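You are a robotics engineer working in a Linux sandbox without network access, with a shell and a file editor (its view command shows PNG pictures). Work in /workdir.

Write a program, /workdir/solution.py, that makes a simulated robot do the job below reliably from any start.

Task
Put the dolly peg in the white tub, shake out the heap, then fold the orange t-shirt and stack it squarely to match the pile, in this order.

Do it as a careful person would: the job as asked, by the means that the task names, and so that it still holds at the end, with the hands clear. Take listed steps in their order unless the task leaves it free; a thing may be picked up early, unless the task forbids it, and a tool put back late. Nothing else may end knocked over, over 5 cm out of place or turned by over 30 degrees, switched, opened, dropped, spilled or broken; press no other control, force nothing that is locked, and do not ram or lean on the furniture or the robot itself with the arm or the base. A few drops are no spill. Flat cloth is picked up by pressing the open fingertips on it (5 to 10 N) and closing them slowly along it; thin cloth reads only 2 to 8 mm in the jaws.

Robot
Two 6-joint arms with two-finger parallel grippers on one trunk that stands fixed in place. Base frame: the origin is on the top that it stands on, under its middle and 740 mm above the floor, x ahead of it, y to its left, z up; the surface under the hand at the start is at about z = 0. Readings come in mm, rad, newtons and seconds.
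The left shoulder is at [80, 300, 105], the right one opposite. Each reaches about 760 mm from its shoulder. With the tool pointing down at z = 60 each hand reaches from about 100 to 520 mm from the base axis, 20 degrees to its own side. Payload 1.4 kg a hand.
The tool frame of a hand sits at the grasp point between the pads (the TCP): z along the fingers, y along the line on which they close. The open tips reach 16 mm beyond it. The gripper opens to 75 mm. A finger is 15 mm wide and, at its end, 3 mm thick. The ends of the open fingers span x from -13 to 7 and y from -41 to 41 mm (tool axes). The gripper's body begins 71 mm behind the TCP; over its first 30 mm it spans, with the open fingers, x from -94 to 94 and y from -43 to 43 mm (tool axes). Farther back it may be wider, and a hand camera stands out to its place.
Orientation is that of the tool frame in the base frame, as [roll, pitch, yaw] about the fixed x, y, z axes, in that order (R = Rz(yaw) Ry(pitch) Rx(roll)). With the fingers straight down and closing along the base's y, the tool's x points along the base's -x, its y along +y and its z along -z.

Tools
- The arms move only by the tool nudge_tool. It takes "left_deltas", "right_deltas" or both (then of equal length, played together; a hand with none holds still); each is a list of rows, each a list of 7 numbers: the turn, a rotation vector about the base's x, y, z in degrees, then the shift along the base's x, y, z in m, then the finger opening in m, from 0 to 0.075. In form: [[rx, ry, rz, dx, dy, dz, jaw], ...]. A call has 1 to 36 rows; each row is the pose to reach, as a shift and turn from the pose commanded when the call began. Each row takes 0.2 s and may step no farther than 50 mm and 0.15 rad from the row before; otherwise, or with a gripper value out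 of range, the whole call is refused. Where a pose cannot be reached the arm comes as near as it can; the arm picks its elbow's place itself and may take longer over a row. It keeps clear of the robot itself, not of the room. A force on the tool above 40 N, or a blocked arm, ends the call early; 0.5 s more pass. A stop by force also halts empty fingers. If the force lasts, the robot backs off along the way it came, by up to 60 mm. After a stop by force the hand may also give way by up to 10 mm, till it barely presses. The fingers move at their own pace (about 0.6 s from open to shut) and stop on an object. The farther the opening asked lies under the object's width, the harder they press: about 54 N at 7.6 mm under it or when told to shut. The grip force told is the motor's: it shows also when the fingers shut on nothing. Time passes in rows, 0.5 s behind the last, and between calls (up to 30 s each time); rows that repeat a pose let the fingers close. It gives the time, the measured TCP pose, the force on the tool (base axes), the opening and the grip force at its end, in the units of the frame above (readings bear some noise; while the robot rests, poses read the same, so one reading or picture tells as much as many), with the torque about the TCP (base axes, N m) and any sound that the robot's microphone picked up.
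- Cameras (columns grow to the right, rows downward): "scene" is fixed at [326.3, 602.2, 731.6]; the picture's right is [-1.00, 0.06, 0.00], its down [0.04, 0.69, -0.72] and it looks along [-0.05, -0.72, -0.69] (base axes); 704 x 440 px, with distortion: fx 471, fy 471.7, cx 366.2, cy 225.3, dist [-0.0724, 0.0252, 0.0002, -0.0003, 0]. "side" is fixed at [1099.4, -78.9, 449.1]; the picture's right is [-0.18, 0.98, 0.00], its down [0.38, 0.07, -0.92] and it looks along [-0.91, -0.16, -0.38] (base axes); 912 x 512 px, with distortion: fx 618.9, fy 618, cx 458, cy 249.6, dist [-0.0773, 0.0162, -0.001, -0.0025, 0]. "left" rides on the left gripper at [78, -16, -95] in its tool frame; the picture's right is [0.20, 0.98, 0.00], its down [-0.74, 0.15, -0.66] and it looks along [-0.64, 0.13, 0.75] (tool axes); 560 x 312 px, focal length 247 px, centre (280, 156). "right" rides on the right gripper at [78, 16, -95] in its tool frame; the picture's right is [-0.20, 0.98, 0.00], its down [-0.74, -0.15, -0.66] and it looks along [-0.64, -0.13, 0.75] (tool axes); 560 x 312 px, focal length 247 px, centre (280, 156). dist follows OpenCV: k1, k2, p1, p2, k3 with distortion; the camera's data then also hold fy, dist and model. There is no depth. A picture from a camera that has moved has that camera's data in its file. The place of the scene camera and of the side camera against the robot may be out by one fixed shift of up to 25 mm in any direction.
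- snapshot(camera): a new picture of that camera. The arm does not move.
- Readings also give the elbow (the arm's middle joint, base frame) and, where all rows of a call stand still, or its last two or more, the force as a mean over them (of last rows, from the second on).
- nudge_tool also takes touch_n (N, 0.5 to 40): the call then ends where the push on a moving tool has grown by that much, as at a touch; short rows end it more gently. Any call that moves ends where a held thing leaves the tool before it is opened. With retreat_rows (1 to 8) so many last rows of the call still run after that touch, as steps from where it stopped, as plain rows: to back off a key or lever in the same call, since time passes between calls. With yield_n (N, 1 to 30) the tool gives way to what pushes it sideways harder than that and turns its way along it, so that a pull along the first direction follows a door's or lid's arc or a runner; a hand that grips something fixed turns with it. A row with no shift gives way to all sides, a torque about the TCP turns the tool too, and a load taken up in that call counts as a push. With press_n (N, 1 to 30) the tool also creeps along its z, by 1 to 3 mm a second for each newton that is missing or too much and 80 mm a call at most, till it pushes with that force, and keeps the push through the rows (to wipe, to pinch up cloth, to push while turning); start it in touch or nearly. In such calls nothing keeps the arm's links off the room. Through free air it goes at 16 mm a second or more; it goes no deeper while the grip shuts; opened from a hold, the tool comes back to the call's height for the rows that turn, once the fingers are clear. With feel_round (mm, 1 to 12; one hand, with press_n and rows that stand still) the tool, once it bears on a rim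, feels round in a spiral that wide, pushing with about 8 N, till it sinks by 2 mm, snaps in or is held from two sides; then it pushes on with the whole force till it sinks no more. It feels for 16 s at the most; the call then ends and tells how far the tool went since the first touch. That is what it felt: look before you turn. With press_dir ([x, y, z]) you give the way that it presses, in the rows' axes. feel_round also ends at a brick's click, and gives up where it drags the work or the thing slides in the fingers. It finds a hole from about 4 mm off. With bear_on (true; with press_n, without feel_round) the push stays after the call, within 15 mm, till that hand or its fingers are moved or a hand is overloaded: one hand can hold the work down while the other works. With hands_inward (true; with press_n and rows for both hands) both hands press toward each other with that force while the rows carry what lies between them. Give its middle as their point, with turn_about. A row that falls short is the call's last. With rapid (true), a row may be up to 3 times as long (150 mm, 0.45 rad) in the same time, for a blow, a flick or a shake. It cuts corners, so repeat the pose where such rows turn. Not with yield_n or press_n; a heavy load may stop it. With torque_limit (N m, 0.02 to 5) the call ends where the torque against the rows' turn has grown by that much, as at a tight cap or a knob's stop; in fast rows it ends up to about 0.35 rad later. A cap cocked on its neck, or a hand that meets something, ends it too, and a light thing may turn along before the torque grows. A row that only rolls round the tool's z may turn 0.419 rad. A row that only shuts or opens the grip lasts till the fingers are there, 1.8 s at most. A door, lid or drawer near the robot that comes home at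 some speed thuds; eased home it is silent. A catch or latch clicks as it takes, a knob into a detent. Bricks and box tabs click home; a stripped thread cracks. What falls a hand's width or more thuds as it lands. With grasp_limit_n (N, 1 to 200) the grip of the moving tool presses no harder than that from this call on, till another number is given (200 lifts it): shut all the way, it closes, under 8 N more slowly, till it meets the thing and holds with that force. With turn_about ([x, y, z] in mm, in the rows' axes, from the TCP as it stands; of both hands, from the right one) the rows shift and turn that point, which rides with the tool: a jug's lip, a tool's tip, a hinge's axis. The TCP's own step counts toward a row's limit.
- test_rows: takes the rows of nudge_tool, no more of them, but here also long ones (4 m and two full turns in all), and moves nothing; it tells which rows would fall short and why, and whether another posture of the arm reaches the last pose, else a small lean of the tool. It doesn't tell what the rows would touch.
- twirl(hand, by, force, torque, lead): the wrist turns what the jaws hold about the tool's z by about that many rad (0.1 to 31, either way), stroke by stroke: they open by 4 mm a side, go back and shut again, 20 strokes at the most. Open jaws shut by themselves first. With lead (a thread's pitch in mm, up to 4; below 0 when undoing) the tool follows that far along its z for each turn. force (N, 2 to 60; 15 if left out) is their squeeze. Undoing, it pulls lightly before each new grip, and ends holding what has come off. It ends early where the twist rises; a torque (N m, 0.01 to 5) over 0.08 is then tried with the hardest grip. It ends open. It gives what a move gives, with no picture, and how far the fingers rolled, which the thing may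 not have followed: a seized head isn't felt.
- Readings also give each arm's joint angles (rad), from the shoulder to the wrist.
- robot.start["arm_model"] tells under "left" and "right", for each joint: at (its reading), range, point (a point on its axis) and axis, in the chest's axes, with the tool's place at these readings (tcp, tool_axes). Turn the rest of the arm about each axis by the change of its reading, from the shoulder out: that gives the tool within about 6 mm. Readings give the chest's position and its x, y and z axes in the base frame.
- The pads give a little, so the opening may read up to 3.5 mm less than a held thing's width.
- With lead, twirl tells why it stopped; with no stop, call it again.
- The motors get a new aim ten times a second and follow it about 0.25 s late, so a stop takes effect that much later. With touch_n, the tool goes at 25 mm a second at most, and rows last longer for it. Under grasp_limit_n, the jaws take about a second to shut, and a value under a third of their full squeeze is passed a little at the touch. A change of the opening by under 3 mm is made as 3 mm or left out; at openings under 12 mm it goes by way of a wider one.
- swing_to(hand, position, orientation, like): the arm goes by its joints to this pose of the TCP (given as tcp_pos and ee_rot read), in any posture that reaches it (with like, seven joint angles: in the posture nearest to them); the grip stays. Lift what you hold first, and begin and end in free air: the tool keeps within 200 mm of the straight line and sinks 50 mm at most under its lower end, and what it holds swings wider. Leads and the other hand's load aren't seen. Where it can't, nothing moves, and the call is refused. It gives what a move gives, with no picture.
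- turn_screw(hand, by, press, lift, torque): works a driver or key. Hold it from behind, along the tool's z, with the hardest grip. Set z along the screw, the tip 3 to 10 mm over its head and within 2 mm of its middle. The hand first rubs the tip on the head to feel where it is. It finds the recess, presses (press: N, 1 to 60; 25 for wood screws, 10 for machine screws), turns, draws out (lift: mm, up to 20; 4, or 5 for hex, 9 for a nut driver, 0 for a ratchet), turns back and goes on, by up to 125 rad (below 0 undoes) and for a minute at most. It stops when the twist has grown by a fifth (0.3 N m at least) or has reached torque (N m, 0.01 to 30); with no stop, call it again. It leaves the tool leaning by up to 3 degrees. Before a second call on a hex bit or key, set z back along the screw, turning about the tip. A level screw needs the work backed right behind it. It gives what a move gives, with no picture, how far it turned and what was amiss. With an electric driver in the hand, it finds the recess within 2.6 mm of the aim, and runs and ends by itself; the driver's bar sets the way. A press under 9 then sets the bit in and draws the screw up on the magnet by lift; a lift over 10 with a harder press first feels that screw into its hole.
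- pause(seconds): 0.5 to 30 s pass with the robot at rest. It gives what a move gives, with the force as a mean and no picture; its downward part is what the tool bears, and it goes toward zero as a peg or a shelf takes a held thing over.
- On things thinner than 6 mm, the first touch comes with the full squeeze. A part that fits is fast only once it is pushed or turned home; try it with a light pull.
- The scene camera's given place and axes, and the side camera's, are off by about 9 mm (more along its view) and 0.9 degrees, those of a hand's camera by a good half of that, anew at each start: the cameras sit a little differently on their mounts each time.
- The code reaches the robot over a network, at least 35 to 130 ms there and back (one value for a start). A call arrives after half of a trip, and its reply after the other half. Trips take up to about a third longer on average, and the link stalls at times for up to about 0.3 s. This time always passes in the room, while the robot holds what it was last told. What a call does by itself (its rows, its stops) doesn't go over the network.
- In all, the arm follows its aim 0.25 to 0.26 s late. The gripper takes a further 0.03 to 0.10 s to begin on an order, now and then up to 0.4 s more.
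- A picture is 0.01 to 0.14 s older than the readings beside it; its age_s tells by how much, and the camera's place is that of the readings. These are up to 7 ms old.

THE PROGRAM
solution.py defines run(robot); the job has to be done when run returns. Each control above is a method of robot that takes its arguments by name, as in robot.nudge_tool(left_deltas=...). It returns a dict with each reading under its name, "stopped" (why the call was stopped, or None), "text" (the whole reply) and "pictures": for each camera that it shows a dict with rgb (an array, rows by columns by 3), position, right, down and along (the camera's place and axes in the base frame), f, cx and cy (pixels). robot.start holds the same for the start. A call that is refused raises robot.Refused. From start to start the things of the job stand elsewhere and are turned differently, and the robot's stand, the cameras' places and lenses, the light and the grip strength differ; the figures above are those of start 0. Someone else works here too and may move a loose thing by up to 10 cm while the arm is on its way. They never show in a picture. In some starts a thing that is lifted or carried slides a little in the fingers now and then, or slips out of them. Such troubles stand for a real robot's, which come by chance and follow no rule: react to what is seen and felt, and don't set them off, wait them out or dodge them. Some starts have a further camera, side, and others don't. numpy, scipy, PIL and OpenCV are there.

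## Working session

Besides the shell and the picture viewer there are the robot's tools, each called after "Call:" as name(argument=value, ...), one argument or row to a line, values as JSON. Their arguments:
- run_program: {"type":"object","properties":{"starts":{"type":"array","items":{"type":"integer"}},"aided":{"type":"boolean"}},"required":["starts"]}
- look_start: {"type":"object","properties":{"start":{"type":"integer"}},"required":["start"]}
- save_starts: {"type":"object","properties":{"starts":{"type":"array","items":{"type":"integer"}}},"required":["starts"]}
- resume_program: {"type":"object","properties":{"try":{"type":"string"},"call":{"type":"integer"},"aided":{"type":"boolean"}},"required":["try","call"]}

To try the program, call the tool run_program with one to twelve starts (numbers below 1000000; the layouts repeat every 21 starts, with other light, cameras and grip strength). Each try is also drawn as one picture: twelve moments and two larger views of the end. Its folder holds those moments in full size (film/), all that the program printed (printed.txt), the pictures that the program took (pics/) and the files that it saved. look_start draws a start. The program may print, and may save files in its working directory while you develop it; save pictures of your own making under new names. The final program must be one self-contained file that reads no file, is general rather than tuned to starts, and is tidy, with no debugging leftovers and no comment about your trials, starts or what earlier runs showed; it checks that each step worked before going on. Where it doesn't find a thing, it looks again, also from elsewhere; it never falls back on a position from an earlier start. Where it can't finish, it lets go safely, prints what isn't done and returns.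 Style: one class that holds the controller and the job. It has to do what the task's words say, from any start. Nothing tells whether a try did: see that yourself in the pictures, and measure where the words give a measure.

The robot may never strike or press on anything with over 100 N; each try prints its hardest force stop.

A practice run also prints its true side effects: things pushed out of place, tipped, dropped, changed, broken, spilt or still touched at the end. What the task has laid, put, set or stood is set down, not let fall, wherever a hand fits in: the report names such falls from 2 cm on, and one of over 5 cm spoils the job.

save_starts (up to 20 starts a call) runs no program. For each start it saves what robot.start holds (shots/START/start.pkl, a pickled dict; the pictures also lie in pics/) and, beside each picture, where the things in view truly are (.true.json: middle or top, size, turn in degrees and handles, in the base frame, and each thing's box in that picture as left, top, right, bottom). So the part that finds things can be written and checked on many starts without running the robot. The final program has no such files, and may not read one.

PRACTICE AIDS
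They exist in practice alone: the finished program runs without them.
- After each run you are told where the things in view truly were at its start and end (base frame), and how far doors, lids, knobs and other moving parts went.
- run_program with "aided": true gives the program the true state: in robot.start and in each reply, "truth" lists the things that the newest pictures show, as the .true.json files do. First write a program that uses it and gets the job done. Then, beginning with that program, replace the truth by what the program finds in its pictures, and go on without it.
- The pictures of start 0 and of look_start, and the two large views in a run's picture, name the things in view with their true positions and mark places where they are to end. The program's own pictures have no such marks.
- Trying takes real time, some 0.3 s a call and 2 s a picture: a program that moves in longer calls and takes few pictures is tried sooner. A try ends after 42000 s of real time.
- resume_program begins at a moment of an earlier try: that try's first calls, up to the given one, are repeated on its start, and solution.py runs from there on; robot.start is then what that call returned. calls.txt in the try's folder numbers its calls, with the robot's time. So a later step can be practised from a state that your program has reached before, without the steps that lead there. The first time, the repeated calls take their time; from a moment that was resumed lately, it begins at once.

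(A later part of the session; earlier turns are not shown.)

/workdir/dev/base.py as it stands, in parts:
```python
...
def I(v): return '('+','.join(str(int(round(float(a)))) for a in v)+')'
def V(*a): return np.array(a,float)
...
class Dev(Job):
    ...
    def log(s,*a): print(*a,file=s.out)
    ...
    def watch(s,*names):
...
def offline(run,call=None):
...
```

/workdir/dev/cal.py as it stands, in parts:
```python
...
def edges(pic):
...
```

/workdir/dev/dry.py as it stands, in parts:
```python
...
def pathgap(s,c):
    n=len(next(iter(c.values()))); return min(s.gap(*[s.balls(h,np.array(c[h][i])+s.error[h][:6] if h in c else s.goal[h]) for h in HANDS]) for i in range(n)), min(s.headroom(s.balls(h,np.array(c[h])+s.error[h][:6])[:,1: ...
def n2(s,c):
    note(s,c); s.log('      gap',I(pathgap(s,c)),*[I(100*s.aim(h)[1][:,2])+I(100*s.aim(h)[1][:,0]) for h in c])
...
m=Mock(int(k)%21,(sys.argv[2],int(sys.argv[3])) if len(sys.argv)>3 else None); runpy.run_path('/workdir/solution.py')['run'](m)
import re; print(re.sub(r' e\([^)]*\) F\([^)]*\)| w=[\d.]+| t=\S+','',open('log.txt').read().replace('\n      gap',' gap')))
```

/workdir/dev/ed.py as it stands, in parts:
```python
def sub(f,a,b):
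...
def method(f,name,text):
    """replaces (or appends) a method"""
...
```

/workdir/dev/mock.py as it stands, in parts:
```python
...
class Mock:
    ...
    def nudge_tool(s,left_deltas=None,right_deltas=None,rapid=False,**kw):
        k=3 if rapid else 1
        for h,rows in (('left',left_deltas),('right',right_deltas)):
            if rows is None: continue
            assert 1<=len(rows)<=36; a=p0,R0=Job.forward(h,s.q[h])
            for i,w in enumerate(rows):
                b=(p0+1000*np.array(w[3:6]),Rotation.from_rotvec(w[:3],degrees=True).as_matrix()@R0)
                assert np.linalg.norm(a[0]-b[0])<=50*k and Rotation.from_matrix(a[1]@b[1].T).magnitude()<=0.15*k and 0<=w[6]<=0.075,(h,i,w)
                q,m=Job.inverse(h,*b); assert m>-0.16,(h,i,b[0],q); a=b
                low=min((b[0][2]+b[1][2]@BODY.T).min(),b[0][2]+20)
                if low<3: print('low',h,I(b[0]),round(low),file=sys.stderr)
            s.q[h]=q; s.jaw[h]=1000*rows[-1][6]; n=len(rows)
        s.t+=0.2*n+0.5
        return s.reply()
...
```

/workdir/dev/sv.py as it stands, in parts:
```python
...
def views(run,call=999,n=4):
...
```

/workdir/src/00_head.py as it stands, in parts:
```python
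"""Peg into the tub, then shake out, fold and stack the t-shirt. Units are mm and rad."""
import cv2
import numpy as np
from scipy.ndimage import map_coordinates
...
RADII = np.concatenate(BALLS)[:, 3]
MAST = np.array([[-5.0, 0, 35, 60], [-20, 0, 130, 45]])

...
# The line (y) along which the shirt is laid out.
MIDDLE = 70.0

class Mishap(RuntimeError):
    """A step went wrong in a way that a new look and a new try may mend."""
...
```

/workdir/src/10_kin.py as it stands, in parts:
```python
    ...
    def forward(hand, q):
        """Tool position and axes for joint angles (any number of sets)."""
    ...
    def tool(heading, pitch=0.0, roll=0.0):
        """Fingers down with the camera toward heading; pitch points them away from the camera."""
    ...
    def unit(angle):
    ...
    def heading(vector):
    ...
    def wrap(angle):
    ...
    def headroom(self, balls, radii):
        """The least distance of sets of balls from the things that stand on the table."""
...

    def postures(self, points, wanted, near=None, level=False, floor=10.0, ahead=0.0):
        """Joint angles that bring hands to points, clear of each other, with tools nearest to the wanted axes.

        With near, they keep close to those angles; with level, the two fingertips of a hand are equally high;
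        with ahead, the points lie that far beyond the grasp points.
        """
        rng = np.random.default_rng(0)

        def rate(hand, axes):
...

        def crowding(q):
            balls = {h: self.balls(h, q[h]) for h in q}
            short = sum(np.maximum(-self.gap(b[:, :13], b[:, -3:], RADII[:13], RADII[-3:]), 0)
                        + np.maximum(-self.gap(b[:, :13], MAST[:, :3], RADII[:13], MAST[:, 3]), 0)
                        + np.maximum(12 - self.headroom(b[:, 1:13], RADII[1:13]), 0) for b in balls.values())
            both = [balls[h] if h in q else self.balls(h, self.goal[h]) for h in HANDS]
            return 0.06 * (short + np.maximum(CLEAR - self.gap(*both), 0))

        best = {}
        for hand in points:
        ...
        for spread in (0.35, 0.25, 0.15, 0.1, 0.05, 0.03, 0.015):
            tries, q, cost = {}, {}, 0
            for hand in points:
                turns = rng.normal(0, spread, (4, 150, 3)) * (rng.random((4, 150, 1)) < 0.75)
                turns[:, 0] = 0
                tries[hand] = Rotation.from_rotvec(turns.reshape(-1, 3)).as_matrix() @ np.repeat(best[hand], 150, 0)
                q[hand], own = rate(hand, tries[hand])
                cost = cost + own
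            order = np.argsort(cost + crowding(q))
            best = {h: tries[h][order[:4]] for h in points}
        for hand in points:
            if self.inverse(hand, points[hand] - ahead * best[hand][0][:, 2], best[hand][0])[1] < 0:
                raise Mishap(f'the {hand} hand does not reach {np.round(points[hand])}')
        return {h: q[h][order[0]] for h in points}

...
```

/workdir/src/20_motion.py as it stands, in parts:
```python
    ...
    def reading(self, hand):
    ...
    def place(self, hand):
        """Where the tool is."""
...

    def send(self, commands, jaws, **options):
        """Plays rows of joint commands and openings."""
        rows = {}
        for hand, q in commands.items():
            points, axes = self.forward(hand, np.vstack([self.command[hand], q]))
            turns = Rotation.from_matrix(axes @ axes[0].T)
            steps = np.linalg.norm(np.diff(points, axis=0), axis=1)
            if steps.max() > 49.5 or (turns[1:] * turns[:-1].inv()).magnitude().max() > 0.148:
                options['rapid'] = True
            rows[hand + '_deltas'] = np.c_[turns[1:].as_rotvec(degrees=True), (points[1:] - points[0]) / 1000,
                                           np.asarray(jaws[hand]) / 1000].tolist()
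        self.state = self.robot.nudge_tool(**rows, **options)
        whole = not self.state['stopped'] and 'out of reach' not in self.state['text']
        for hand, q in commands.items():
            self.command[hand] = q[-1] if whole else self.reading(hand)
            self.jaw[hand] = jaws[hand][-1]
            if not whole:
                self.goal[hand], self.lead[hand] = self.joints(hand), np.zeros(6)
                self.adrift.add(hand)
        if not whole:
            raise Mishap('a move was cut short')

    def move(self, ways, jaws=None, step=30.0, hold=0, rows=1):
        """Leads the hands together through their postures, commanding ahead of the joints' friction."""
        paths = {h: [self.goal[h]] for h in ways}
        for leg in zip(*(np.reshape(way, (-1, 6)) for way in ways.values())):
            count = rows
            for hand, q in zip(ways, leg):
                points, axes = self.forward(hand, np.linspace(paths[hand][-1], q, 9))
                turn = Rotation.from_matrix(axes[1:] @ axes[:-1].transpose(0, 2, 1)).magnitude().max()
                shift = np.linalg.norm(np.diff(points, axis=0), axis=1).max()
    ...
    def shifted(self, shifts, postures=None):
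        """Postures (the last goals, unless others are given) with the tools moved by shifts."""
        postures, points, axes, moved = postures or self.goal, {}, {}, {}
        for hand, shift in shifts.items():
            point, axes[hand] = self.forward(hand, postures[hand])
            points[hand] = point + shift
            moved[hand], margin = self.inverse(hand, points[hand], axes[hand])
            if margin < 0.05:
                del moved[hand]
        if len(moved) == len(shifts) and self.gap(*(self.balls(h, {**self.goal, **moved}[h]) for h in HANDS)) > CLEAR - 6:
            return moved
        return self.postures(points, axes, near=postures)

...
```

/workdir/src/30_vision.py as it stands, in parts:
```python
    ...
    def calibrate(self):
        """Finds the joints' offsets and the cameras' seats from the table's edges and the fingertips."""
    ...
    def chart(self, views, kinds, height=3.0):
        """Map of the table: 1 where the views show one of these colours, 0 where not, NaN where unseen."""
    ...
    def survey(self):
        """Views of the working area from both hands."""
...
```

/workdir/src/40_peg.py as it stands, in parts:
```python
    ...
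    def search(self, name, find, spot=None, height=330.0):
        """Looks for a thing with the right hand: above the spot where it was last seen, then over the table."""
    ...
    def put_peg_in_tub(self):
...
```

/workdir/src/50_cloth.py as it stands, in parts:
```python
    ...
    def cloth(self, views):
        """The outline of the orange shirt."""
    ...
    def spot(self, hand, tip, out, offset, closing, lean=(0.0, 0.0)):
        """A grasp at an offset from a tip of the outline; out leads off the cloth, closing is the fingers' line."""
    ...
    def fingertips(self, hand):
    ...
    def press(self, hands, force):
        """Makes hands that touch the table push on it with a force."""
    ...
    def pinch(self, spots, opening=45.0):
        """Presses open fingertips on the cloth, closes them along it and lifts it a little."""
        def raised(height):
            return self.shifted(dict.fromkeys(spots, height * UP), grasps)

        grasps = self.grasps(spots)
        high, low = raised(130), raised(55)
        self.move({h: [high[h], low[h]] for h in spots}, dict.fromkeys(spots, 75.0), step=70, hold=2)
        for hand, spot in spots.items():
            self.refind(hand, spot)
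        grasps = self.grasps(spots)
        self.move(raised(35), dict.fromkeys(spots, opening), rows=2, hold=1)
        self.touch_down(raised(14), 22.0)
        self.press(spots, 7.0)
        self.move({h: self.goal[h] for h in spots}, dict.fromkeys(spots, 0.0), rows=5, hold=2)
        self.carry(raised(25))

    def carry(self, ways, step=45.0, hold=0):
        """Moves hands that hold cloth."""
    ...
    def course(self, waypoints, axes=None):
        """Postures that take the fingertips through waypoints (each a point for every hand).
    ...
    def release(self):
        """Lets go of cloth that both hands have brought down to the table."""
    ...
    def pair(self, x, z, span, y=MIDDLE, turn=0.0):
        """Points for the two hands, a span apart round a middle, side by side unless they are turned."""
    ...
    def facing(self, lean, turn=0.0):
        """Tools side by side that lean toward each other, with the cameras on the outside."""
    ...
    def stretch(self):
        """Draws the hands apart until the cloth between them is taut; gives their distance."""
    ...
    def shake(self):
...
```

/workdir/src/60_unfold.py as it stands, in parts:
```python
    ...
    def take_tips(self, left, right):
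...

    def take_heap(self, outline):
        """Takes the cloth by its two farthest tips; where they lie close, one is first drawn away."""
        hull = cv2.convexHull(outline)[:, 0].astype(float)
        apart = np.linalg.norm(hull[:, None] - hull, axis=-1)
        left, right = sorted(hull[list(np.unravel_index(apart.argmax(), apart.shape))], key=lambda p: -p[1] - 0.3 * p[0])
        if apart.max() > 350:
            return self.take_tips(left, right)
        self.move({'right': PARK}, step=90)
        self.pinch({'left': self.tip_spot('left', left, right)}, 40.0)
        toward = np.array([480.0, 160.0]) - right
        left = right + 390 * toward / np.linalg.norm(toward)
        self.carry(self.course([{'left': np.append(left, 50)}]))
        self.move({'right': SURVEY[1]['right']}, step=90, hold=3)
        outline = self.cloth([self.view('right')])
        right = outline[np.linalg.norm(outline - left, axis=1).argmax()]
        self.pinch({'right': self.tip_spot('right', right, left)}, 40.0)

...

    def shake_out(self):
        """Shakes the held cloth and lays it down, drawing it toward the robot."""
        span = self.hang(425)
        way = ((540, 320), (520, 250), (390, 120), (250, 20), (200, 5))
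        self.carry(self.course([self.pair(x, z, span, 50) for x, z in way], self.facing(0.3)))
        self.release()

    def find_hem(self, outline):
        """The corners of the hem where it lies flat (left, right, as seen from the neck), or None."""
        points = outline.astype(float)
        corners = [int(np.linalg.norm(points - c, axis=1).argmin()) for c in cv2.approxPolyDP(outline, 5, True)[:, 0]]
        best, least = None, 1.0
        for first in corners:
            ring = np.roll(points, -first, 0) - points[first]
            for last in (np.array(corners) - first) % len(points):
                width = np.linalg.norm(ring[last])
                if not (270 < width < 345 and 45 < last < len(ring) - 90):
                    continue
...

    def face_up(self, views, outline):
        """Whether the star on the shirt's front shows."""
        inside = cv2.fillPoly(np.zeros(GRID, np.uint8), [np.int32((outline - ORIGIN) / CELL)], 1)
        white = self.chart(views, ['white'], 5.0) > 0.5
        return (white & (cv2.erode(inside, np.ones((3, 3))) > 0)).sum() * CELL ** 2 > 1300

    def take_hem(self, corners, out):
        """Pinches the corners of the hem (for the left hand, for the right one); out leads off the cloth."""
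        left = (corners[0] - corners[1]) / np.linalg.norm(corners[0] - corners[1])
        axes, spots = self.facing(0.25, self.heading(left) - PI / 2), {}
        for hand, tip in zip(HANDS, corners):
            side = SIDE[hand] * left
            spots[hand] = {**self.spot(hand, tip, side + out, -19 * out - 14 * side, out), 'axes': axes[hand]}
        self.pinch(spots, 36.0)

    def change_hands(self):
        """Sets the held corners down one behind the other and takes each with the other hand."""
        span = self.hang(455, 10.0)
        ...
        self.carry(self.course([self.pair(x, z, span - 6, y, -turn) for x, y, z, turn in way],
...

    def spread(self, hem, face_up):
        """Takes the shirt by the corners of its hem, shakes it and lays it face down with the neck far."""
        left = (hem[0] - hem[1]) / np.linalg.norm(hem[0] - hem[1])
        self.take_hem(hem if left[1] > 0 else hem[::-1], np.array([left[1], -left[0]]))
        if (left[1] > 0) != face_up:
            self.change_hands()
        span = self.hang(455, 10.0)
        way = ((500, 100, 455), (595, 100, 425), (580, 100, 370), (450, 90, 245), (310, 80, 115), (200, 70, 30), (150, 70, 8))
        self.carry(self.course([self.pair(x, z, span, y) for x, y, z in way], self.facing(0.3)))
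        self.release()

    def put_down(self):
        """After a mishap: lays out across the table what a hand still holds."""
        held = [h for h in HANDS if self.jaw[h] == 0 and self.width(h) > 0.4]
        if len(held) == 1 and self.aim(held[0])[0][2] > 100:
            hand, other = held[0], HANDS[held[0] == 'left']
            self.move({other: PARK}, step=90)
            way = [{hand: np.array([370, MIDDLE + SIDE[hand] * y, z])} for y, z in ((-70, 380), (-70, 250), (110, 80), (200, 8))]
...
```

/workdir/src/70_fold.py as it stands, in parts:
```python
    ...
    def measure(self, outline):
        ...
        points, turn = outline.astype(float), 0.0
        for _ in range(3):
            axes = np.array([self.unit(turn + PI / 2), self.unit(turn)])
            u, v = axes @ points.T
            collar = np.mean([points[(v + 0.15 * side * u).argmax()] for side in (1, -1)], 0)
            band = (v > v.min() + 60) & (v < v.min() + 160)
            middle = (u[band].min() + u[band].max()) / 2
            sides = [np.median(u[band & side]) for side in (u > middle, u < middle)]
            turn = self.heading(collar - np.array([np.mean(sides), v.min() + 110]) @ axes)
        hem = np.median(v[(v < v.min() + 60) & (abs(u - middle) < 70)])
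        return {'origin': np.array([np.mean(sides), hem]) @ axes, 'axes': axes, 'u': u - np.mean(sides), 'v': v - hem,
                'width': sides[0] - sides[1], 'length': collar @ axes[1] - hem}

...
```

View /workdir/view/a.png

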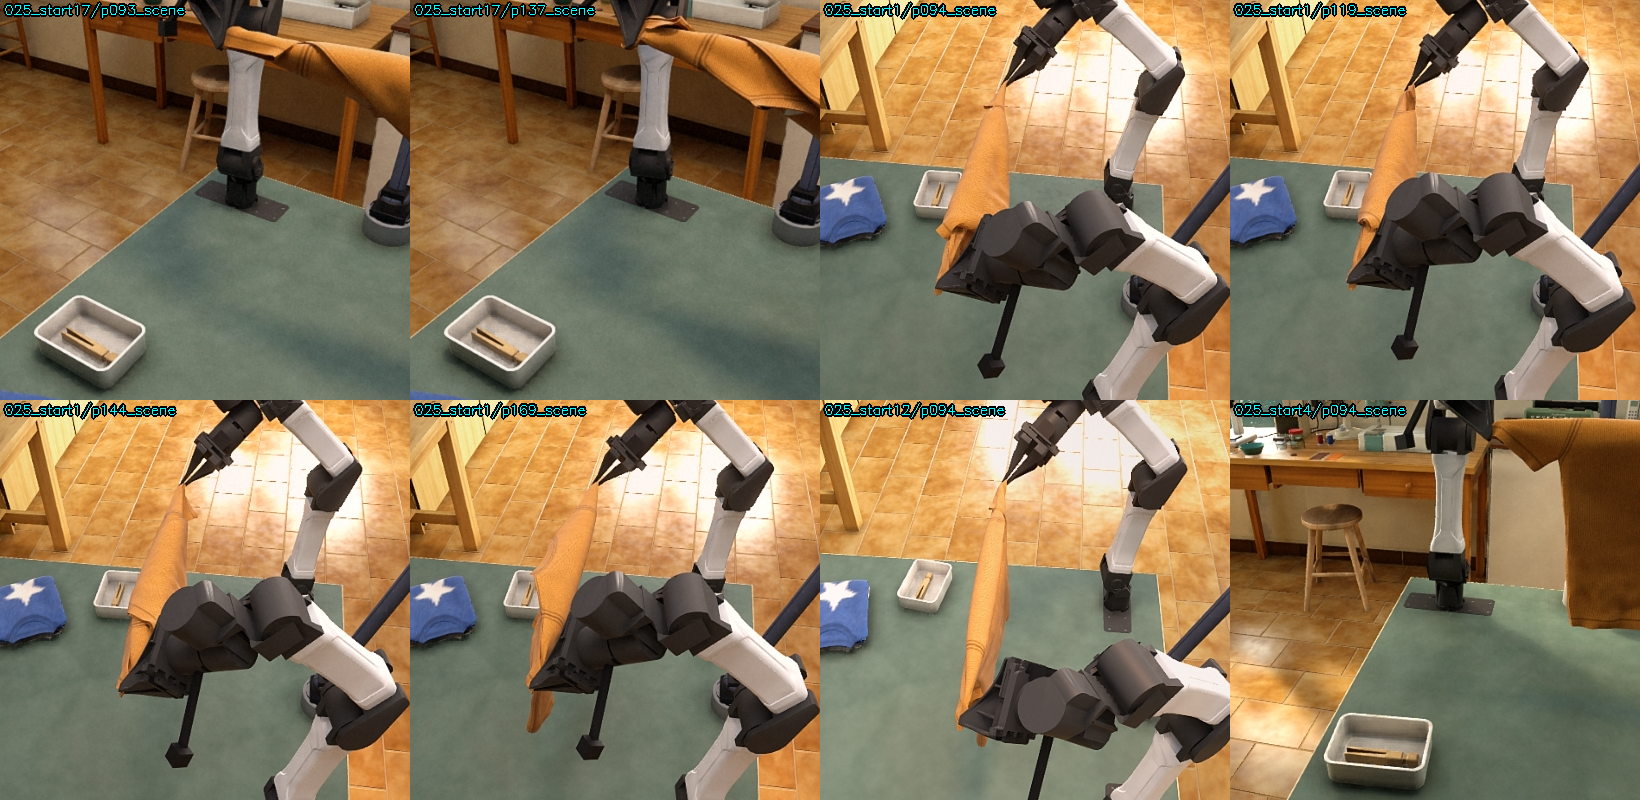

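```bash
cd /workdir; python3 - <<'E'
import sys; sys.path.insert(0,'dev')
from ed import *
sub('00',"import cv2\n","import re\n\nimport cv2\n")
sub('00',"MIDDLE = 70.0","MIDDLE = 55.0")
sub('00',"MAST = np.array(","# The same with the room that the hand and the wrist need from their own upper arm.\nPADDED = RADII[:13] + np.where(np.arange(13) == 6, 2, 22)\nMAST = np.array(")
method('20','send','''
    def send(self, commands, jaws, **options):
        """Plays rows of joint commands and openings; goes on after a row that falls only a little short."""
        rows, rapid = {}, False
        for hand, q in commands.items():
            points, axes = self.forward(hand, np.vstack([self.command[hand], q]))
            turns = Rotation.from_matrix(axes @ axes[0].T)
            steps = np.linalg.norm(np.diff(points, axis=0), axis=1)
            rapid |= bool(steps.max() > 49.5 or (turns[1:] * turns[:-1].inv()).magnitude().max() > 0.148)
            rows[hand + '_deltas'] = np.c_[turns[1:].as_rotvec(degrees=True), (points[1:] - points[0]) / 1000,
                                           np.asarray(jaws[hand]) / 1000].round(7).tolist()
        self.state = self.robot.nudge_tool(**rows, **options, rapid=rapid)
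        text, count = self.state['text'], len(q)
        ended = re.search(r'(?:stopped in|as the arm can:) row (\\d+)', text)
        played = min(int(ended[1]), count) if ended else count
        for hand, q in commands.items():
            self.command[hand], self.jaw[hand] = q[played - 1], jaws[hand][played - 1]
        if not ended and not self.state['stopped']:
            return
        self.adrift.update(commands)
        short = np.array(re.findall(r'short by ([\\d.]+) mm and ([\\d.]+) rad', text), float)
        if self.state['stopped'] or not len(short) or (short > [12, 0.12]).any():
            for hand in commands:
                if self.state['stopped']:
                    self.command[hand] = self.reading(hand)
                self.goal[hand], self.lead[hand] = self.command[hand] + self.error[hand][:6], np.zeros(6)
            raise Mishap('a move was cut short')
        if played < count:
            self.send({h: q[played:] for h, q in commands.items()}, {h: j[played:] for h, j in jaws.items()}, **options)
''')
sub('10',"""        def crowding(q):
            balls = {h: self.balls(h, q[h]) for h in q}
            short = sum(np.maximum(-self.gap(b[:, :13], b[:, -3:], RADII[:13], RADII[-3:]), 0)
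                        + np.maximum(-self.gap(b[:, :13], MAST[:, :3], RADII[:13], MAST[:, 3]), 0)
                        + np.maximum(12 - self.headroom(b[:, 1:13], RADII[1:13]), 0) for b in balls.values())
            both = [balls[h] if h in q else self.balls(h, self.goal[h]) for h in HANDS]
            return 0.06 * (short + np.maximum(CLEAR - self.gap(*both), 0))

""","")
sub('10',"cost + crowding(q)","cost + 0.06 * self.crowding(q)")
sub('10',"    def postures(self",'''    def crowding(self, q):
        """By how much postures come too near to the robot itself and to the things on the table."""
        balls = {h: self.balls(h, q[h]) for h in q}
        short = sum(np.maximum(-self.gap(b[..., :13, :], b[..., -3:, :], PADDED, RADII[-3:]), 0)
                    + np.maximum(-self.gap(b[..., :13, :], MAST[:, :3], RADII[:13], MAST[:, 3]), 0)
                    + np.maximum(12 - self.headroom(b[..., 1:13, :], RADII[1:13]), 0) for b in balls.values())
        both = [balls[h] if h in q else self.balls(h, self.goal[h]) for h in HANDS]
        return short + np.maximum(CLEAR - self.gap(*both), 0)

    def postures(self''')
sub('20',"""        if len(moved) == len(shifts) and self.gap(*(self.balls(h, {**self.goal, **moved}[h]) for h in HANDS)) > CLEAR - 6:
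            return moved""","""        if len(moved) == len(shifts) and (self.crowding(moved) < 8 or max(s[2] for s in shifts.values()) < 0):
            return moved""")
sub('50',"""        self.press(spots, 7.0)
        self.move({h: self.goal[h] for h in spots}, dict.fromkeys(spots, 0.0), rows=5, hold=2)
        self.carry(raised(25))
""","""        for _ in range(3):
            self.press(spots, 7.0)
            try:
                self.move({h: self.goal[h] for h in spots}, dict.fromkeys(spots, 0.0), rows=5, hold=2)
                return self.carry(raised(25))
            except Mishap:
                if not self.state['stopped'] or max(self.jaw[h] for h in spots) == 0:
                    raise
        raise Mishap('the cloth keeps leaving the fingers')
""")
method('60','change_hands','')
method('60','take_hem','''
    def corner(self, hand, tip, side, out):
        """A grasp just inside a corner; side and out lead off the cloth across its two edges."""
        return self.spot(hand, tip, side + out, -19 * out - 14 * side, out, -0.25 * side)

    def take_crosswise(self, hem, left, out):
        """Takes each corner of a hem that lies far with the hand of the other side, one after the other."""
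        self.move({'right': PARK}, step=90)
        for hand, tip, side in (('left', hem[1], -left), ('right', hem[0], left)):
            axes = self.tool(self.heading([BASE_X, SIDE[hand] * BASE_Y] - tip), 0.3)
            self.pinch({hand: {**self.corner(hand, tip, side, out), 'axes': axes}}, 36.0)
            if hand == 'left':
                way = [np.append(hem[0] - near * out - right * left, z)
                       for near, right, z in ((60, 260, 100), (150, 150, 130), (230, 30, 30))]
                self.carry(self.course([{'left': p} for p in way], {'left': self.tool(1.8, 0.5)}))
''')
method('60','spread','''
    def spread(self, hem, face_up):
        """Takes the shirt by the corners of its hem, shakes it and lays it down with the neck far."""
        left = (hem[0] - hem[1]) / np.linalg.norm(hem[0] - hem[1])
        out = np.array([left[1], -left[0]])
        if not face_up and left[1] > 0.7:
            self.take_crosswise(hem, left, out)
        else:
            sides = {'left': (hem[0], left), 'right': (hem[1], -left)}
            if left[1] < 0:
                sides = dict(zip(HANDS[::-1], sides.values()))
            self.pinch({h: self.corner(h, tip, side, out) for h, (tip, side) in sides.items()}, 36.0)
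        span = self.hang(455, 250.0)
        way = ((510, 95, 455), (615, 95, 425), (600, 95, 370), (470, 85, 245), (330, 70, 115), (220, 58, 30), (172, 55, 8))
        self.carry(self.course([self.pair(x, z, span, y) for x, y, z in way], self.facing(0.3)))
        self.release()
''')
method('60','hang','''
    def hang(self, height, span):
        """Holds the cloth up, draws it taut from a span between the hands and shakes it; gives their distance."""
        left, right = (self.fingertips(h) for h in HANDS)
        first, turn = np.linalg.norm((left - right)[:2]), self.wrap(self.heading(left - right) - PI / 2)
        way, axes = [], []
        if max(left[2], right[2]) < 100:
            way, axes = [{h: self.fingertips(h) + 100 * UP for h in HANDS}], [self.axes()]
        for part in np.linspace(0, 1, 2 + int(abs(turn) / 0.5))[1:]:
            x, y, z, wide = (1 - part) * np.r_[(left + right)[:2] / 2, 150, first] + part * np.array([330, MIDDLE, height, span])
            way.append(self.pair(x, z, wide, y, (1 - part) * turn))
            axes.append(self.facing(0.3, (1 - part) * turn))
        self.carry(self.course(way, axes), step=70)
        span = self.stretch()
        self.shake()
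        return span
''')
method('60','shake_out','''
    def shake_out(self):
        """Shakes the held cloth, first hanging from each hand in turn, and lays it down toward the robot."""
        span = min(np.linalg.norm(self.place('left') - self.place('right')), 400.0)
        self.carry(self.shifted(dict.fromkeys(HANDS, 100 * UP)), step=70)
        for upper in HANDS:
            def poses(x, z):
                return {h: np.array([x, 30 + SIDE[h] * 90, z] if h == upper else [350, 30 + SIDE[h] * 130, 490 - 0.8 * span])
                        for h in HANDS}
            ways = self.course([poses(380, 490), poses(320, 400)], self.facing(0.3))
            self.carry({h: way[0] for h, way in ways.items()}, step=70)
            self.carry({h: [low, low, high, high] * 2 for h, (high, low) in ways.items()}, step=140)
        span = self.hang(425, span)
        way = ((530, 320), (510, 250), (390, 120), (265, 20), (215, 5))
        self.carry(self.course([self.pair(x, z, span, 15) for x, z in way], self.facing(0.3)))
        self.release()
''')
method('60','face_up','''
    def face_up(self, views, outline):
        """Whether the star on the shirt's front shows, away from the edge where a flap may show its tip."""
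        inside = cv2.fillPoly(np.zeros(GRID, np.uint8), [np.int32((outline - ORIGIN) / CELL)], 1)
        white = self.chart(views, ['white'], 5.0) > 0.5
        return (white & (cv2.distanceTransform(inside, cv2.DIST_L2, 3) * CELL > 34)).sum() * CELL ** 2 > 250
''')
sub('60',"""    def take_heap(self, outline):
        \"\"\"Takes the cloth by its two farthest tips; where they lie close, one is first drawn away.\"\"\"
        hull = cv2.convexHull(outline)[:, 0].astype(float)
        apart = np.linalg.norm(hull[:, None] - hull, axis=-1)
        left, right = sorted(hull[list(np.unravel_index(apart.argmax(), apart.shape))], key=lambda p: -p[1] - 0.3 * p[0])
        if apart.max() > 350:
            return self.take_tips(left, right)
""","""    def take_heap(self, outline, anew):
        \"\"\"Takes the cloth by its two farthest tips or, anew, by one of them and the tip that stands out between.

        Where they lie close, one is first drawn away.
        \"\"\"
        hull = cv2.convexHull(outline)[:, 0].astype(float)
        apart = np.linalg.norm(hull[:, None] - hull, axis=-1)
        tips = hull[list(np.unravel_index(apart.argmax(), apart.shape))]
        if anew:
            apex = hull[abs((hull - tips[0]) @ self.unit(self.heading(tips[1] - tips[0]) + PI / 2)).argmax()]
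            tips = [apex, max(tips, key=lambda p: np.linalg.norm(p - apex))]
        left, right = sorted(tips, key=lambda p: -p[1] - 0.3 * p[0])
        if np.linalg.norm(left - right) > 350 or anew:
            return self.take_tips(left, right)
""")
sub('dev/mock.py',"assert m>-0.16,(h,i,b[0],q); a=b","assert m>-0.16,(h,i,b[0],q); a=b; assert 'rapid' not in kw")
sub('dev/dry.py',"for h in c)\ndef n2","for h in c), min((lambda b:s.gap(b[:,:13],b[:,-3:],PADDED,RADII[-3:]).min())(s.balls(h,np.array(c[h])+s.error[h][:6])) for h in c)\ndef n2")
E
cat > solution.py <<'E'
import sys; sys.path.insert(0,'/workdir/dev')
from base import *
def run(robot):
    j=Dev(robot,('025_start0',105))
    j.take_tips(V(300,100),V(220,-200)); j.shake_out(); j.move(SURVEY[1],step=90)
    j.spread((V(490,175),V(490,-140)),False); j.move(SURVEY[1],step=90)
E
time python3 dev/dry.py 0 025_start0 105 2>&1 | grep -v "^low" | sed 's/send<//' | cut -c1-200; python3 - <<'E'
import sys; sys.path.insert(0,'/workdir/dev')
from sv import *
for a in '0:106 1:180 2:106 5:105 7:134 12:105 4:108 12:152 0:174 0:199 2:154'.split():
    r,c=a.split(':'); j=offline('025_start'+r); vs=views('025_start'+r,int(c)); print(a,j.face_up(vs,j.cloth(vs)),end='; ')
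E
```

```text
[106] pinch  |l (298,86,63) |r (226,-187,64) gap (31,100,26) (-2,-8,-100)(25,97,-8) (2,7,-100)(-26,-96,-7)
[107] pinch  |l (298,86,43) |r (225,-187,44) gap (36,100,30) (-2,-8,-100)(25,97,-8) (2,7,-100)(-26,-96,-7)
[108] touch_down  |l (297,87,0) |r (224,-188,2) gap (38,100,20) (-2,-8,-100)(25,97,-8) (2,7,-100)(-26,-96,-7)
[109] press  |l (296,87,-16) |r (224,-188,-9) gap (39,100,21) (-2,-8,-100)(25,97,-8) (2,7,-100)(-26,-96,-7)
[110] pinch  |l (296,87,-16) |r (224,-188,-9) gap (39,100,21) (-2,-8,-100)(25,97,-8) (2,7,-100)(-26,-96,-7)
[111] pinch  |l (298,86,50) |r (226,-187,48) gap (37,100,24) (-2,-8,-100)(25,97,-8) (2,7,-100)(-26,-96,-7)
[112] shake_out  |l (295,88,150) |r (223,-189,148) gap (35,100,45) (-2,-8,-100)(25,97,-8) (2,7,-100)(-26,-96,-7)
[113] shake_out  |l (363,132,511) |r (344,-107,276) gap (57,100,69) (70,-64,-33)(37,71,-60) (27,44,-86)(4,-90,-44)
[114] shake_out  |l (377,132,502) |r (341,-108,275) gap (158,100,139) (70,-64,-33)(37,71,-60) (27,44,-86)(4,-90,-44)
[115] shake_out  |l (338,175,275) |r (375,-68,500) gap (132,100,154) (32,-39,-86)(2,91,-41) (59,76,-27)(36,-56,-75)
[116] shake_out  |l (338,170,275) |r (376,-69,501) gap (163,100,148) (32,-39,-86)(2,91,-41) (59,76,-27)(36,-56,-75)
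[117] hang  |l (311,210,439) |r (316,-102,428) gap (191,100,166) (68,-50,-54)(26,85,-46) (52,67,-53)(24,-71,-66)
[118] shake  |l (319,203,431) |r (321,-97,430) gap (212,100,168) (68,-50,-54)(26,85,-46) (52,67,-53)(24,-71,-66)
[119] shake_out  |l (218,188,19) |r (218,-158,19) gap (152,100,48) (-7,-28,-96)(0,96,-28) (-7,28,-96)(0,-96,-28)
[120] release  |l (218,188,19) |r (218,-158,19) gap (175,100,48) (-7,-28,-96)(0,96,-28) (-7,28,-96)(0,-96,-28)
[121] release  |l (215,190,82) |r (216,-160,82) gap (173,100,52) (-7,-28,-96)(0,96,-28) (-7,28,-96)(0,-96,-28)
[122] send  |l (385,230,312) |r (338,-213,307) gap (191,100,19) (46,-44,-77)(-27,-90,35) (44,46,-77)(-30,88,36)
[123] take_crosswise  |r (224,-374,340) gap (316,100,50) (66,-28,-70)(-65,27,-71)
[124] pinch  |l (470,-126,67) gap (272,76,200) (38,-38,-84)(-59,61,-54)
[125] pinch  |l (470,-127,48) gap (298,60,219) (36,-36,-86)(-60,62,-51)
[126] touch_down  |l (468,-124,11) gap (309,42,223) (34,-35,-87)(-61,62,-49)
[127] press  |l (467,-123,-14) gap (319,38,230) (34,-35,-87)(-61,62,-49)
[128] pinch  |l (467,-123,-14) gap (319,38,230) (34,-35,-87)(-61,62,-49)
[129] pinch  |l (465,-119,51) gap (303,50,210) (35,-36,-87)(-60,62,-50)
[130] take_crosswise  |l (262,149,45) gap (303,93,61) (-2,-37,-93)(-23,91,-36)
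[131] pinch  |r (470,153,54) gap (39,100,71) (16,65,-74)(-19,-72,-67)
[132] pinch  |r (470,153,52) gap (39,100,231) (16,65,-74)(-19,-72,-67)
[133] touch_down  |r (468,151,-9) gap (36,100,225) (16,65,-74)(-19,-72,-67)
[134] press  |r (467,150,-54) gap (50,100,221) (16,65,-74)(-19,-72,-67)
[135] pinch  |r (467,150,-54) gap (62,100,221) (16,65,-74)(-19,-72,-67)
[136] pinch  |r (468,151,48) gap (37,100,227) (16,65,-74)(-19,-72,-67)
[137] hang  |l (324,186,467) |r (316,-87,471) gap (44,100,38) (71,-55,-45)(25,79,-56) (53,72,-45)(33,-66,-67)
[138] shake  |l (319,188,459) |r (322,-81,458) gap (197,100,181) (71,-55,-45)(25,79,-56) (53,72,-45)(33,-66,-67)
[139] spread  |l (175,209,21) |r (174,-97,23) gap (113,100,8) (-8,-30,-95)(1,95,-30) (-7,26,-96)(1,-97,-26)
[140] release  |l (175,209,21) |r (174,-97,23) gap (135,100,8) (-8,-30,-95)(1,95,-30) (-7,26,-96)(1,-97,-26)
[141] release  |l (172,211,84) |r (173,-100,86) gap (131,100,22) (-8,-30,-95)(1,95,-30) (-7,26,-96)(1,-97,-26)
[142] send  |l (385,230,312) |r (332,-212,315) gap (150,100,-1) (46,-44,-77)(-27,-90,35) (44,46,-77)(-30,88,36)

0:106 False; 1:180 True; 2:106 False; 5:105 False; 7:134 False; 12:105 False; 4:108 True; 12:152 True; 0:174 False; 0:199 True; 2:154 False; 
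real	0m6.853s
user	0m6.027s
sys	0m0.724s
```

```bash
cd /workdir; python3 - <<'E'
import sys; sys.path.insert(0,'dev')
from ed import *
method('60','shake_out','''
    def unwind(self, upper, span):
        """Shakes the cloth as it hangs from one hand, so that what is wound round its held edge falls open."""
        lower = HANDS[upper == 'left']
        below = np.array([350, 30 + SIDE[lower] * 0.28 * span, 490 - 0.75 * span])
        ways = self.course([{upper: np.array([x, 30 + SIDE[upper] * 0.17 * span, z]), lower: below}
                            for x, z in ((385, 490), (315, 400))], self.facing(0.3))
        self.carry({h: way[0] for h, way in ways.items()}, step=70)
        self.carry({h: [low, low, high, high] * 2 for h, (high, low) in ways.items()}, step=140)

    def shake_out(self):
        """Shakes the held cloth and lays it down, drawing it toward the robot."""
        span = self.hang(425, np.linalg.norm(self.place('left') - self.place('right')))
        for hand in HANDS:
            self.unwind(hand, span)
        self.carry(self.course([self.pair(330, 425, span - 10)], self.facing(0.3)), step=70)
        self.shake()
        way = ((530, 320), (510, 250), (390, 120), (265, 20), (215, 5))
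        self.carry(self.course([self.pair(x, z, span, 15) for x, z in way], self.facing(0.3)))
        self.release()
''')
E
sed -i "s/^base.Dev.stretch=.*/base.Dev.stretch=lambda s:(lambda d:290 if d<255 else 490)(s.place('left')[1]-s.place('right')[1])/" dev/dry.py
python3 dev/dry.py 0 025_start0 105 2>&1 | grep -v "^low" | sed 's/send<//' | cut -c1-200 | sed -n 7,19p
cat > solution.py <<'E'
import sys; sys.path.insert(0,'/workdir/dev')
from base import *
def run(robot):
    j=Dev(robot); j.watch('hang')
    j.calibrate(); j.put_peg_in_tub(); shaken=0
    for attempt in range(4):
        try:
            vs=j.survey(); o=j.cloth(vs); hem=j.find_hem(o); up=j.face_up(vs,o); j.log('LOOK hem',hem and [I(p) for p in hem],'up',up)
            if hem is None: j.take_heap(o,shaken%2); j.shake_out(); shaken+=1
            else: j.spread(hem,up); break
        except Mishap as e: j.log('MISHAP',e); print(j.n,e); j.put_down()
    j.survey()
E
```

```text
[112] hang  |l (309,207,438) |r (321,-96,430) gap (40,100,44) (70,-47,-54)(20,85,-48) (54,65,-54)(26,-73,-63)
[113] shake  |l (319,203,431) |r (321,-96,430) gap (204,100,169) (70,-47,-54)(20,85,-48) (54,65,-54)(26,-73,-63)
[114] unwind  |l (377,117,501) |r (354,-109,129) gap (176,100,158) (67,-67,-31)(35,66,-66) (-6,25,-97)(-1,-97,-25)
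[115] unwind  |l (380,121,502) |r (349,-112,137) gap (193,100,149) (67,-67,-31)(35,66,-66) (-6,25,-97)(-1,-97,-25)
[116] unwind  |r (367,-65,511) |l (344,180,130) gap (85,100,153) (59,76,-27)(40,-57,-72) (-7,-26,-96)(-4,97,-25)
[117] unwind  |r (381,-62,501) |l (351,176,138) gap (191,100,144) (59,76,-27)(40,-57,-72) (-7,-26,-96)(-4,97,-25)
[118] shake_out  |l (307,304,438) |r (314,-200,427) gap (244,100,166) (81,-22,-54)(7,96,-28) (68,51,-53)(15,-80,-58)
[119] shake  |l (317,297,431) |r (319,-192,430) gap (349,100,164) (81,-22,-54)(7,96,-28) (68,51,-53)(15,-80,-58)
[120] shake_out  |l (216,261,18) |r (217,-234,18) gap (319,100,21) (-5,-31,-95)(0,95,-31) (-6,29,-95)(0,-96,-29)
[121] release  |l (216,261,18) |r (217,-234,18) gap (331,100,21) (-5,-31,-95)(0,95,-31) (-6,29,-95)(0,-96,-29)
[122] release  |l (213,261,82) |r (214,-235,82) gap (330,100,30) (-5,-31,-95)(0,95,-31) (-6,29,-95)(0,-96,-29)
[123] send  |l (385,230,312) |r (338,-213,307) gap (285,100,5) (46,-44,-77)(-27,-90,35) (44,46,-77)(-30,88,36)
[124] take_crosswise  |r (224,-374,340) gap (316,100,50) (66,-28,-70)(-65,27,-71)
```

Call:
run_program(
  starts=[0,1,2,5,9,11,17,7],
  aided=true,
)

```text
start 0: the program ran to its end; ended at 195 s after 143 calls; force stops 0; side effects: none; picture: runs/026_start0/film.png
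truly, at the start (base frame, mm): dolly peg middle [442.0, -236.0, 9.0], turned -20.0 degrees; dolly tub top [552.0, -265.0, 4.0], turned -1.0 degrees; orange t-shirt middle [254.0, -203.0, 32.0], its own corners (two of the hem, then the upper outer ends) [[250.0, -124.0, 1.0], [259.0, -196.0, 1.0], [156.0, -252.0, 1.0], [331.0, -148.0, 1.0]], the middle of its top edge [232.0, -287.0, 5.0], 21% lying open; white tub middle [552.0, -265.0, 23.0], turned -1.0 degrees; folded blue t-shirt middle [807.0, -180.0, 31.0], turned -5.0 degrees; folded white t-shirt middle [819.0, -182.0, 10.0], turned -7.0 degrees
truly, at the end (base frame, mm): dolly peg middle [556.0, -262.0, 13.0], turned -180.0 degrees; dolly tub top [552.0, -265.0, 4.0], turned -1.0 degrees; orange t-shirt middle [376.0, 24.0, 6.0], its own corners (two of the hem, then the upper outer ends) [[200.0, -110.0, 3.0], [170.0, 157.0, 15.0], [511.0, 232.0, 5.0], [463.0, -66.0, 21.0]], the middle of its top edge [565.0, -17.0, 3.0], 73% lying open; white tub middle [552.0, -265.0, 23.0], turned -1.0 degrees

start 1: the program ran to its end; ended at 249 s after 180 calls; force stops 0; side effects: none; picture: runs/026_start1/film.png
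truly, at the start (base frame, mm): dolly peg middle [451.0, -272.0, 9.0], turned 3.0 degrees; dolly tub top [538.0, -276.0, 4.0], turned 2.0 degrees; orange t-shirt middle [236.0, -197.0, 32.0], its own corners (two of the hem, then the upper outer ends) [[240.0, -276.0, 1.0], [231.0, -204.0, 1.0], [334.0, -148.0, 1.0], [159.0, -252.0, 1.0]], the middle of its top edge [258.0, -113.0, 5.0], 21% lying open; white tub middle [538.0, -276.0, 23.0], turned 2.0 degrees; brass thumb nut middle [500.0, 336.0, -185.0], turned -180.0 degrees; brass thumb nut middle [554.0, 336.0, -185.0], turned -180.0 degrees; fretwork board middle [527.0, 228.0, -190.0], turned 180.0 degrees; brass thumb nut middle [608.0, 336.0, -185.0], turned -180.0 degrees; folded blue t-shirt middle [761.0, -186.0, 31.0], turned 28.0 degrees; folded white t-shirt middle [773.0, -184.0, 10.0], turned 25.0 degrees
truly, at the end (base frame, mm): dolly peg middle [542.0, -270.0, 13.0], turned 1.0 degrees; dolly tub top [538.0, -276.0, 4.0], turned 2.0 degrees; orange t-shirt middle [270.0, 22.0, 10.0], its own corners (two of the hem, then the upper outer ends) [[428.0, -38.0, 2.0], [459.0, 182.0, 8.0], [198.0, 238.0, 1.0], [285.0, -122.0, 5.0]], the middle of its top edge [256.0, -7.0, 2.0], 59% lying open; white tub middle [538.0, -276.0, 23.0], turned 2.0 degrees
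145 the cloth is not in the fingers

start 2: the program ran to its end; ended at 185 s after 154 calls; force stops 0; side effects: none; picture: runs/026_start2/film.png
truly, at the start (base frame, mm): dolly peg middle [447.0, -257.0, 9.0], turned -1.0 degrees; dolly tub top [536.0, -271.0, 4.0], turned 1.0 degrees; orange t-shirt middle [254.0, -203.0, 32.0], its own corners (two of the hem, then the upper outer ends) [[250.0, -124.0, 1.0], [259.0, -196.0, 1.0], [156.0, -252.0, 1.0], [331.0, -148.0, 1.0]], the middle of its top edge [232.0, -287.0, 5.0], 21% lying open; white tub middle [536.0, -271.0, 23.0], turned 1.0 degrees; folded blue t-shirt middle [763.0, -242.0, 31.0], turned 20.0 degrees; folded white t-shirt middle [769.0, -239.0, 10.0], turned 17.0 degrees
truly, at the end (base frame, mm): dolly peg middle [539.0, -265.0, 13.0], turned 0.0 degrees; dolly tub top [536.0, -271.0, 4.0], turned 1.0 degrees; orange t-shirt middle [305.0, 16.0, 6.0], its own corners (two of the hem, then the upper outer ends) [[513.0, 160.0, 2.0], [478.0, -159.0, 2.0], [212.0, -216.0, 6.0], [260.0, 255.0, 1.0]], the middle of its top edge [304.0, 12.0, 6.0], 71% lying open; white tub middle [536.0, -271.0, 23.0], turned 1.0 degrees
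121 the cloth is not in the fingers
133 the cloth is not where it was seen
145 the cloth is not where it was seen

start 5: the program ran to its end; ended at 244 s after 185 calls; force stops 0; side effects: none; picture: runs/026_start5/film.png
truly, at the start (base frame, mm): dolly peg middle [454.0, -317.0, 9.0], turned 17.0 degrees; dolly tub top [552.0, -258.0, 4.0], turned -1.0 degrees; orange t-shirt middle [254.0, -203.0, 32.0], its own corners (two of the hem, then the upper outer ends) [[250.0, -124.0, 1.0], [259.0, -196.0, 1.0], [156.0, -252.0, 1.0], [331.0, -148.0, 1.0]], the middle of its top edge [232.0, -287.0, 5.0], 21% lying open; white tub middle [552.0, -258.0, 23.0], turned -1.0 degrees; folded blue t-shirt middle [797.0, -202.0, 31.0], turned -3.0 degrees; folded white t-shirt middle [808.0, -204.0, 10.0], turned -6.0 degrees
truly, at the end (base frame, mm): dolly peg middle [562.0, -261.0, 13.0], turned 0.0 degrees; dolly tub top [552.0, -258.0, 4.0], turned -1.0 degrees; orange t-shirt middle [302.0, -32.0, 6.0], its own corners (two of the hem, then the upper outer ends) [[501.0, 119.0, 11.0], [473.0, -203.0, 3.0], [290.0, -230.0, 19.0], [218.0, 195.0, 12.0]], the middle of its top edge [304.0, -36.0, 6.0], 67% lying open; white tub middle [552.0, -258.0, 23.0], turned -1.0 degrees
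121 the cloth is not in the fingers
141 the cloth is not where it was seen

start 9: the program ran to its end; ended at 222 s after 159 calls; force stops 0; side effects: none; picture: runs/026_start9/film.png
truly, at the start (base frame, mm): dolly peg middle [439.0, -282.0, 9.0], turned 26.0 degrees; dolly tub top [551.0, -314.0, 4.0], turned -8.0 degrees; orange t-shirt middle [236.0, -197.0, 32.0], its own corners (two of the hem, then the upper outer ends) [[240.0, -276.0, 1.0], [231.0, -204.0, 1.0], [334.0, -148.0, 1.0], [159.0, -252.0, 1.0]], the middle of its top edge [258.0, -113.0, 5.0], 21% lying open; white tub middle [551.0, -314.0, 23.0], turned -8.0 degrees; fretwork board middle [527.0, 228.0, -190.0], turned 180.0 degrees; folded blue t-shirt middle [774.0, -156.0, 31.0], turned -19.0 degrees; folded white t-shirt middle [779.0, -161.0, 10.0], turned -22.0 degrees
truly, at the end (base frame, mm): dolly peg middle [554.0, -316.0, 13.0], turned -8.0 degrees; dolly tub top [551.0, -314.0, 4.0], turned -8.0 degrees; orange t-shirt middle [358.0, 30.0, 8.0], its own corners (two of the hem, then the upper outer ends) [[197.0, 208.0, 19.0], [444.0, 249.0, 2.0], [359.0, 9.0, 1.0], [213.0, -158.0, 4.0]], the middle of its top edge [451.0, -82.0, 33.0], 70% lying open; white tub middle [551.0, -314.0, 23.0], turned -8.0 degrees
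139 the cloth is not where it was seen
150 the cloth is not where it was seen

start 11: the program ran to its end; ended at 185 s after 139 calls; force stops 0; side effects: none; picture: runs/026_start11/film.png
truly, at the start (base frame, mm): dolly peg middle [450.0, -237.0, 9.0], turned 7.0 degrees; dolly tub top [557.0, -298.0, 4.0], turned 8.0 degrees; orange t-shirt middle [236.0, -197.0, 32.0], its own corners (two of the hem, then the upper outer ends) [[240.0, -276.0, 1.0], [231.0, -204.0, 1.0], [334.0, -148.0, 1.0], [159.0, -252.0, 1.0]], the middle of its top edge [258.0, -113.0, 5.0], 21% lying open; white tub middle [557.0, -298.0, 23.0], turned 8.0 degrees; folded blue t-shirt middle [777.0, -220.0, 31.0], turned 28.0 degrees; folded white t-shirt middle [788.0, -218.0, 10.0], turned 25.0 degrees
truly, at the end (base frame, mm): dolly peg middle [559.0, -300.0, 13.0], turned 7.0 degrees; dolly tub top [557.0, -298.0, 4.0], turned 8.0 degrees; orange t-shirt middle [379.0, 77.0, 6.0], its own corners (two of the hem, then the upper outer ends) [[152.0, 191.0, 15.0], [162.0, -91.0, 8.0], [482.0, -122.0, 8.0], [477.0, 200.0, 1.0]], the middle of its top edge [571.0, 97.0, 2.0], 87% lying open; white tub middle [557.0, -298.0, 23.0], turned 8.0 degrees

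start 17: the program ran to its end; ended at 198 s after 142 calls; force stops 0; side effects: none; picture: runs/026_start17/film.png
truly, at the start (base frame, mm): dolly peg middle [458.0, -271.0, 9.0], turned 7.0 degrees; dolly tub top [545.0, -275.0, 4.0], turned 1.0 degrees; orange t-shirt middle [236.0, -197.0, 32.0], its own corners (two of the hem, then the upper outer ends) [[240.0, -276.0, 1.0], [231.0, -204.0, 1.0], [334.0, -148.0, 1.0], [159.0, -252.0, 1.0]], the middle of its top edge [258.0, -113.0, 5.0], 21% lying open; white tub middle [545.0, -275.0, 23.0], turned 1.0 degrees; brass thumb nut middle [446.0, 336.0, -185.0], turned -180.0 degrees; brass thumb nut middle [500.0, 336.0, -185.0], turned -180.0 degrees; round pocket frame middle [312.0, 218.0, -180.0], turned -180.0 degrees; brass thumb nut middle [554.0, 336.0, -185.0], turned -180.0 degrees; fretwork board middle [527.0, 228.0, -190.0], turned 180.0 degrees; folded blue t-shirt middle [748.0, -221.0, 31.0], turned 20.0 degrees; green glass wedge middle [167.0, 312.0, -183.0], turned 96.0 degrees; folded white t-shirt middle [753.0, -218.0, 10.0], turned 17.0 degrees; red glass wedge middle [97.0, 312.0, -183.0], turned -76.0 degrees; slab glass board middle [97.0, 228.0, -196.0], turned 180.0 degrees
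truly, at the end (base frame, mm): dolly peg middle [548.0, -279.0, 13.0], turned -1.0 degrees; dolly tub top [545.0, -275.0, 4.0], turned 1.0 degrees; orange t-shirt middle [374.0, 54.0, 7.0], its own corners (two of the hem, then the upper outer ends) [[177.0, 171.0, 13.0], [166.0, -29.0, 24.0], [499.0, -91.0, 4.0], [466.0, 240.0, 3.0]], the middle of its top edge [569.0, 48.0, 2.0], 76% lying open; white tub middle [545.0, -275.0, 23.0], turned 1.0 degrees

start 7: the program ran to its end; ended at 219 s after 139 calls; force stops 0; side effects: none; picture: runs/026_start7/film.png
truly, at the start (base frame, mm): dolly peg middle [435.0, -298.0, 9.0], turned -18.0 degrees; dolly tub top [536.0, -287.0, 4.0], turned 0.0 degrees; orange t-shirt middle [254.0, -203.0, 32.0], its own corners (two of the hem, then the upper outer ends) [[250.0, -124.0, 1.0], [259.0, -196.0, 1.0], [156.0, -252.0, 1.0], [331.0, -148.0, 1.0]], the middle of its top edge [232.0, -287.0, 5.0], 21% lying open; white tub middle [536.0, -287.0, 23.0], turned 0.0 degrees; folded blue t-shirt middle [745.0, -189.0, 31.0], turned 17.0 degrees; folded white t-shirt middle [749.0, -187.0, 10.0], turned 14.0 degrees
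truly, at the end (base frame, mm): dolly peg middle [540.0, -294.0, 13.0], turned 180.0 degrees; dolly tub top [536.0, -287.0, 4.0], turned 0.0 degrees; orange t-shirt middle [377.0, 58.0, 6.0], its own corners (two of the hem, then the upper outer ends) [[160.0, -104.0, 11.0], [183.0, 181.0, 2.0], [495.0, 193.0, 1.0], [483.0, -39.0, 22.0]], the middle of its top edge [565.0, 77.0, 2.0], 82% lying open; white tub middle [536.0, -287.0, 23.0], turned 0.0 degrees
```

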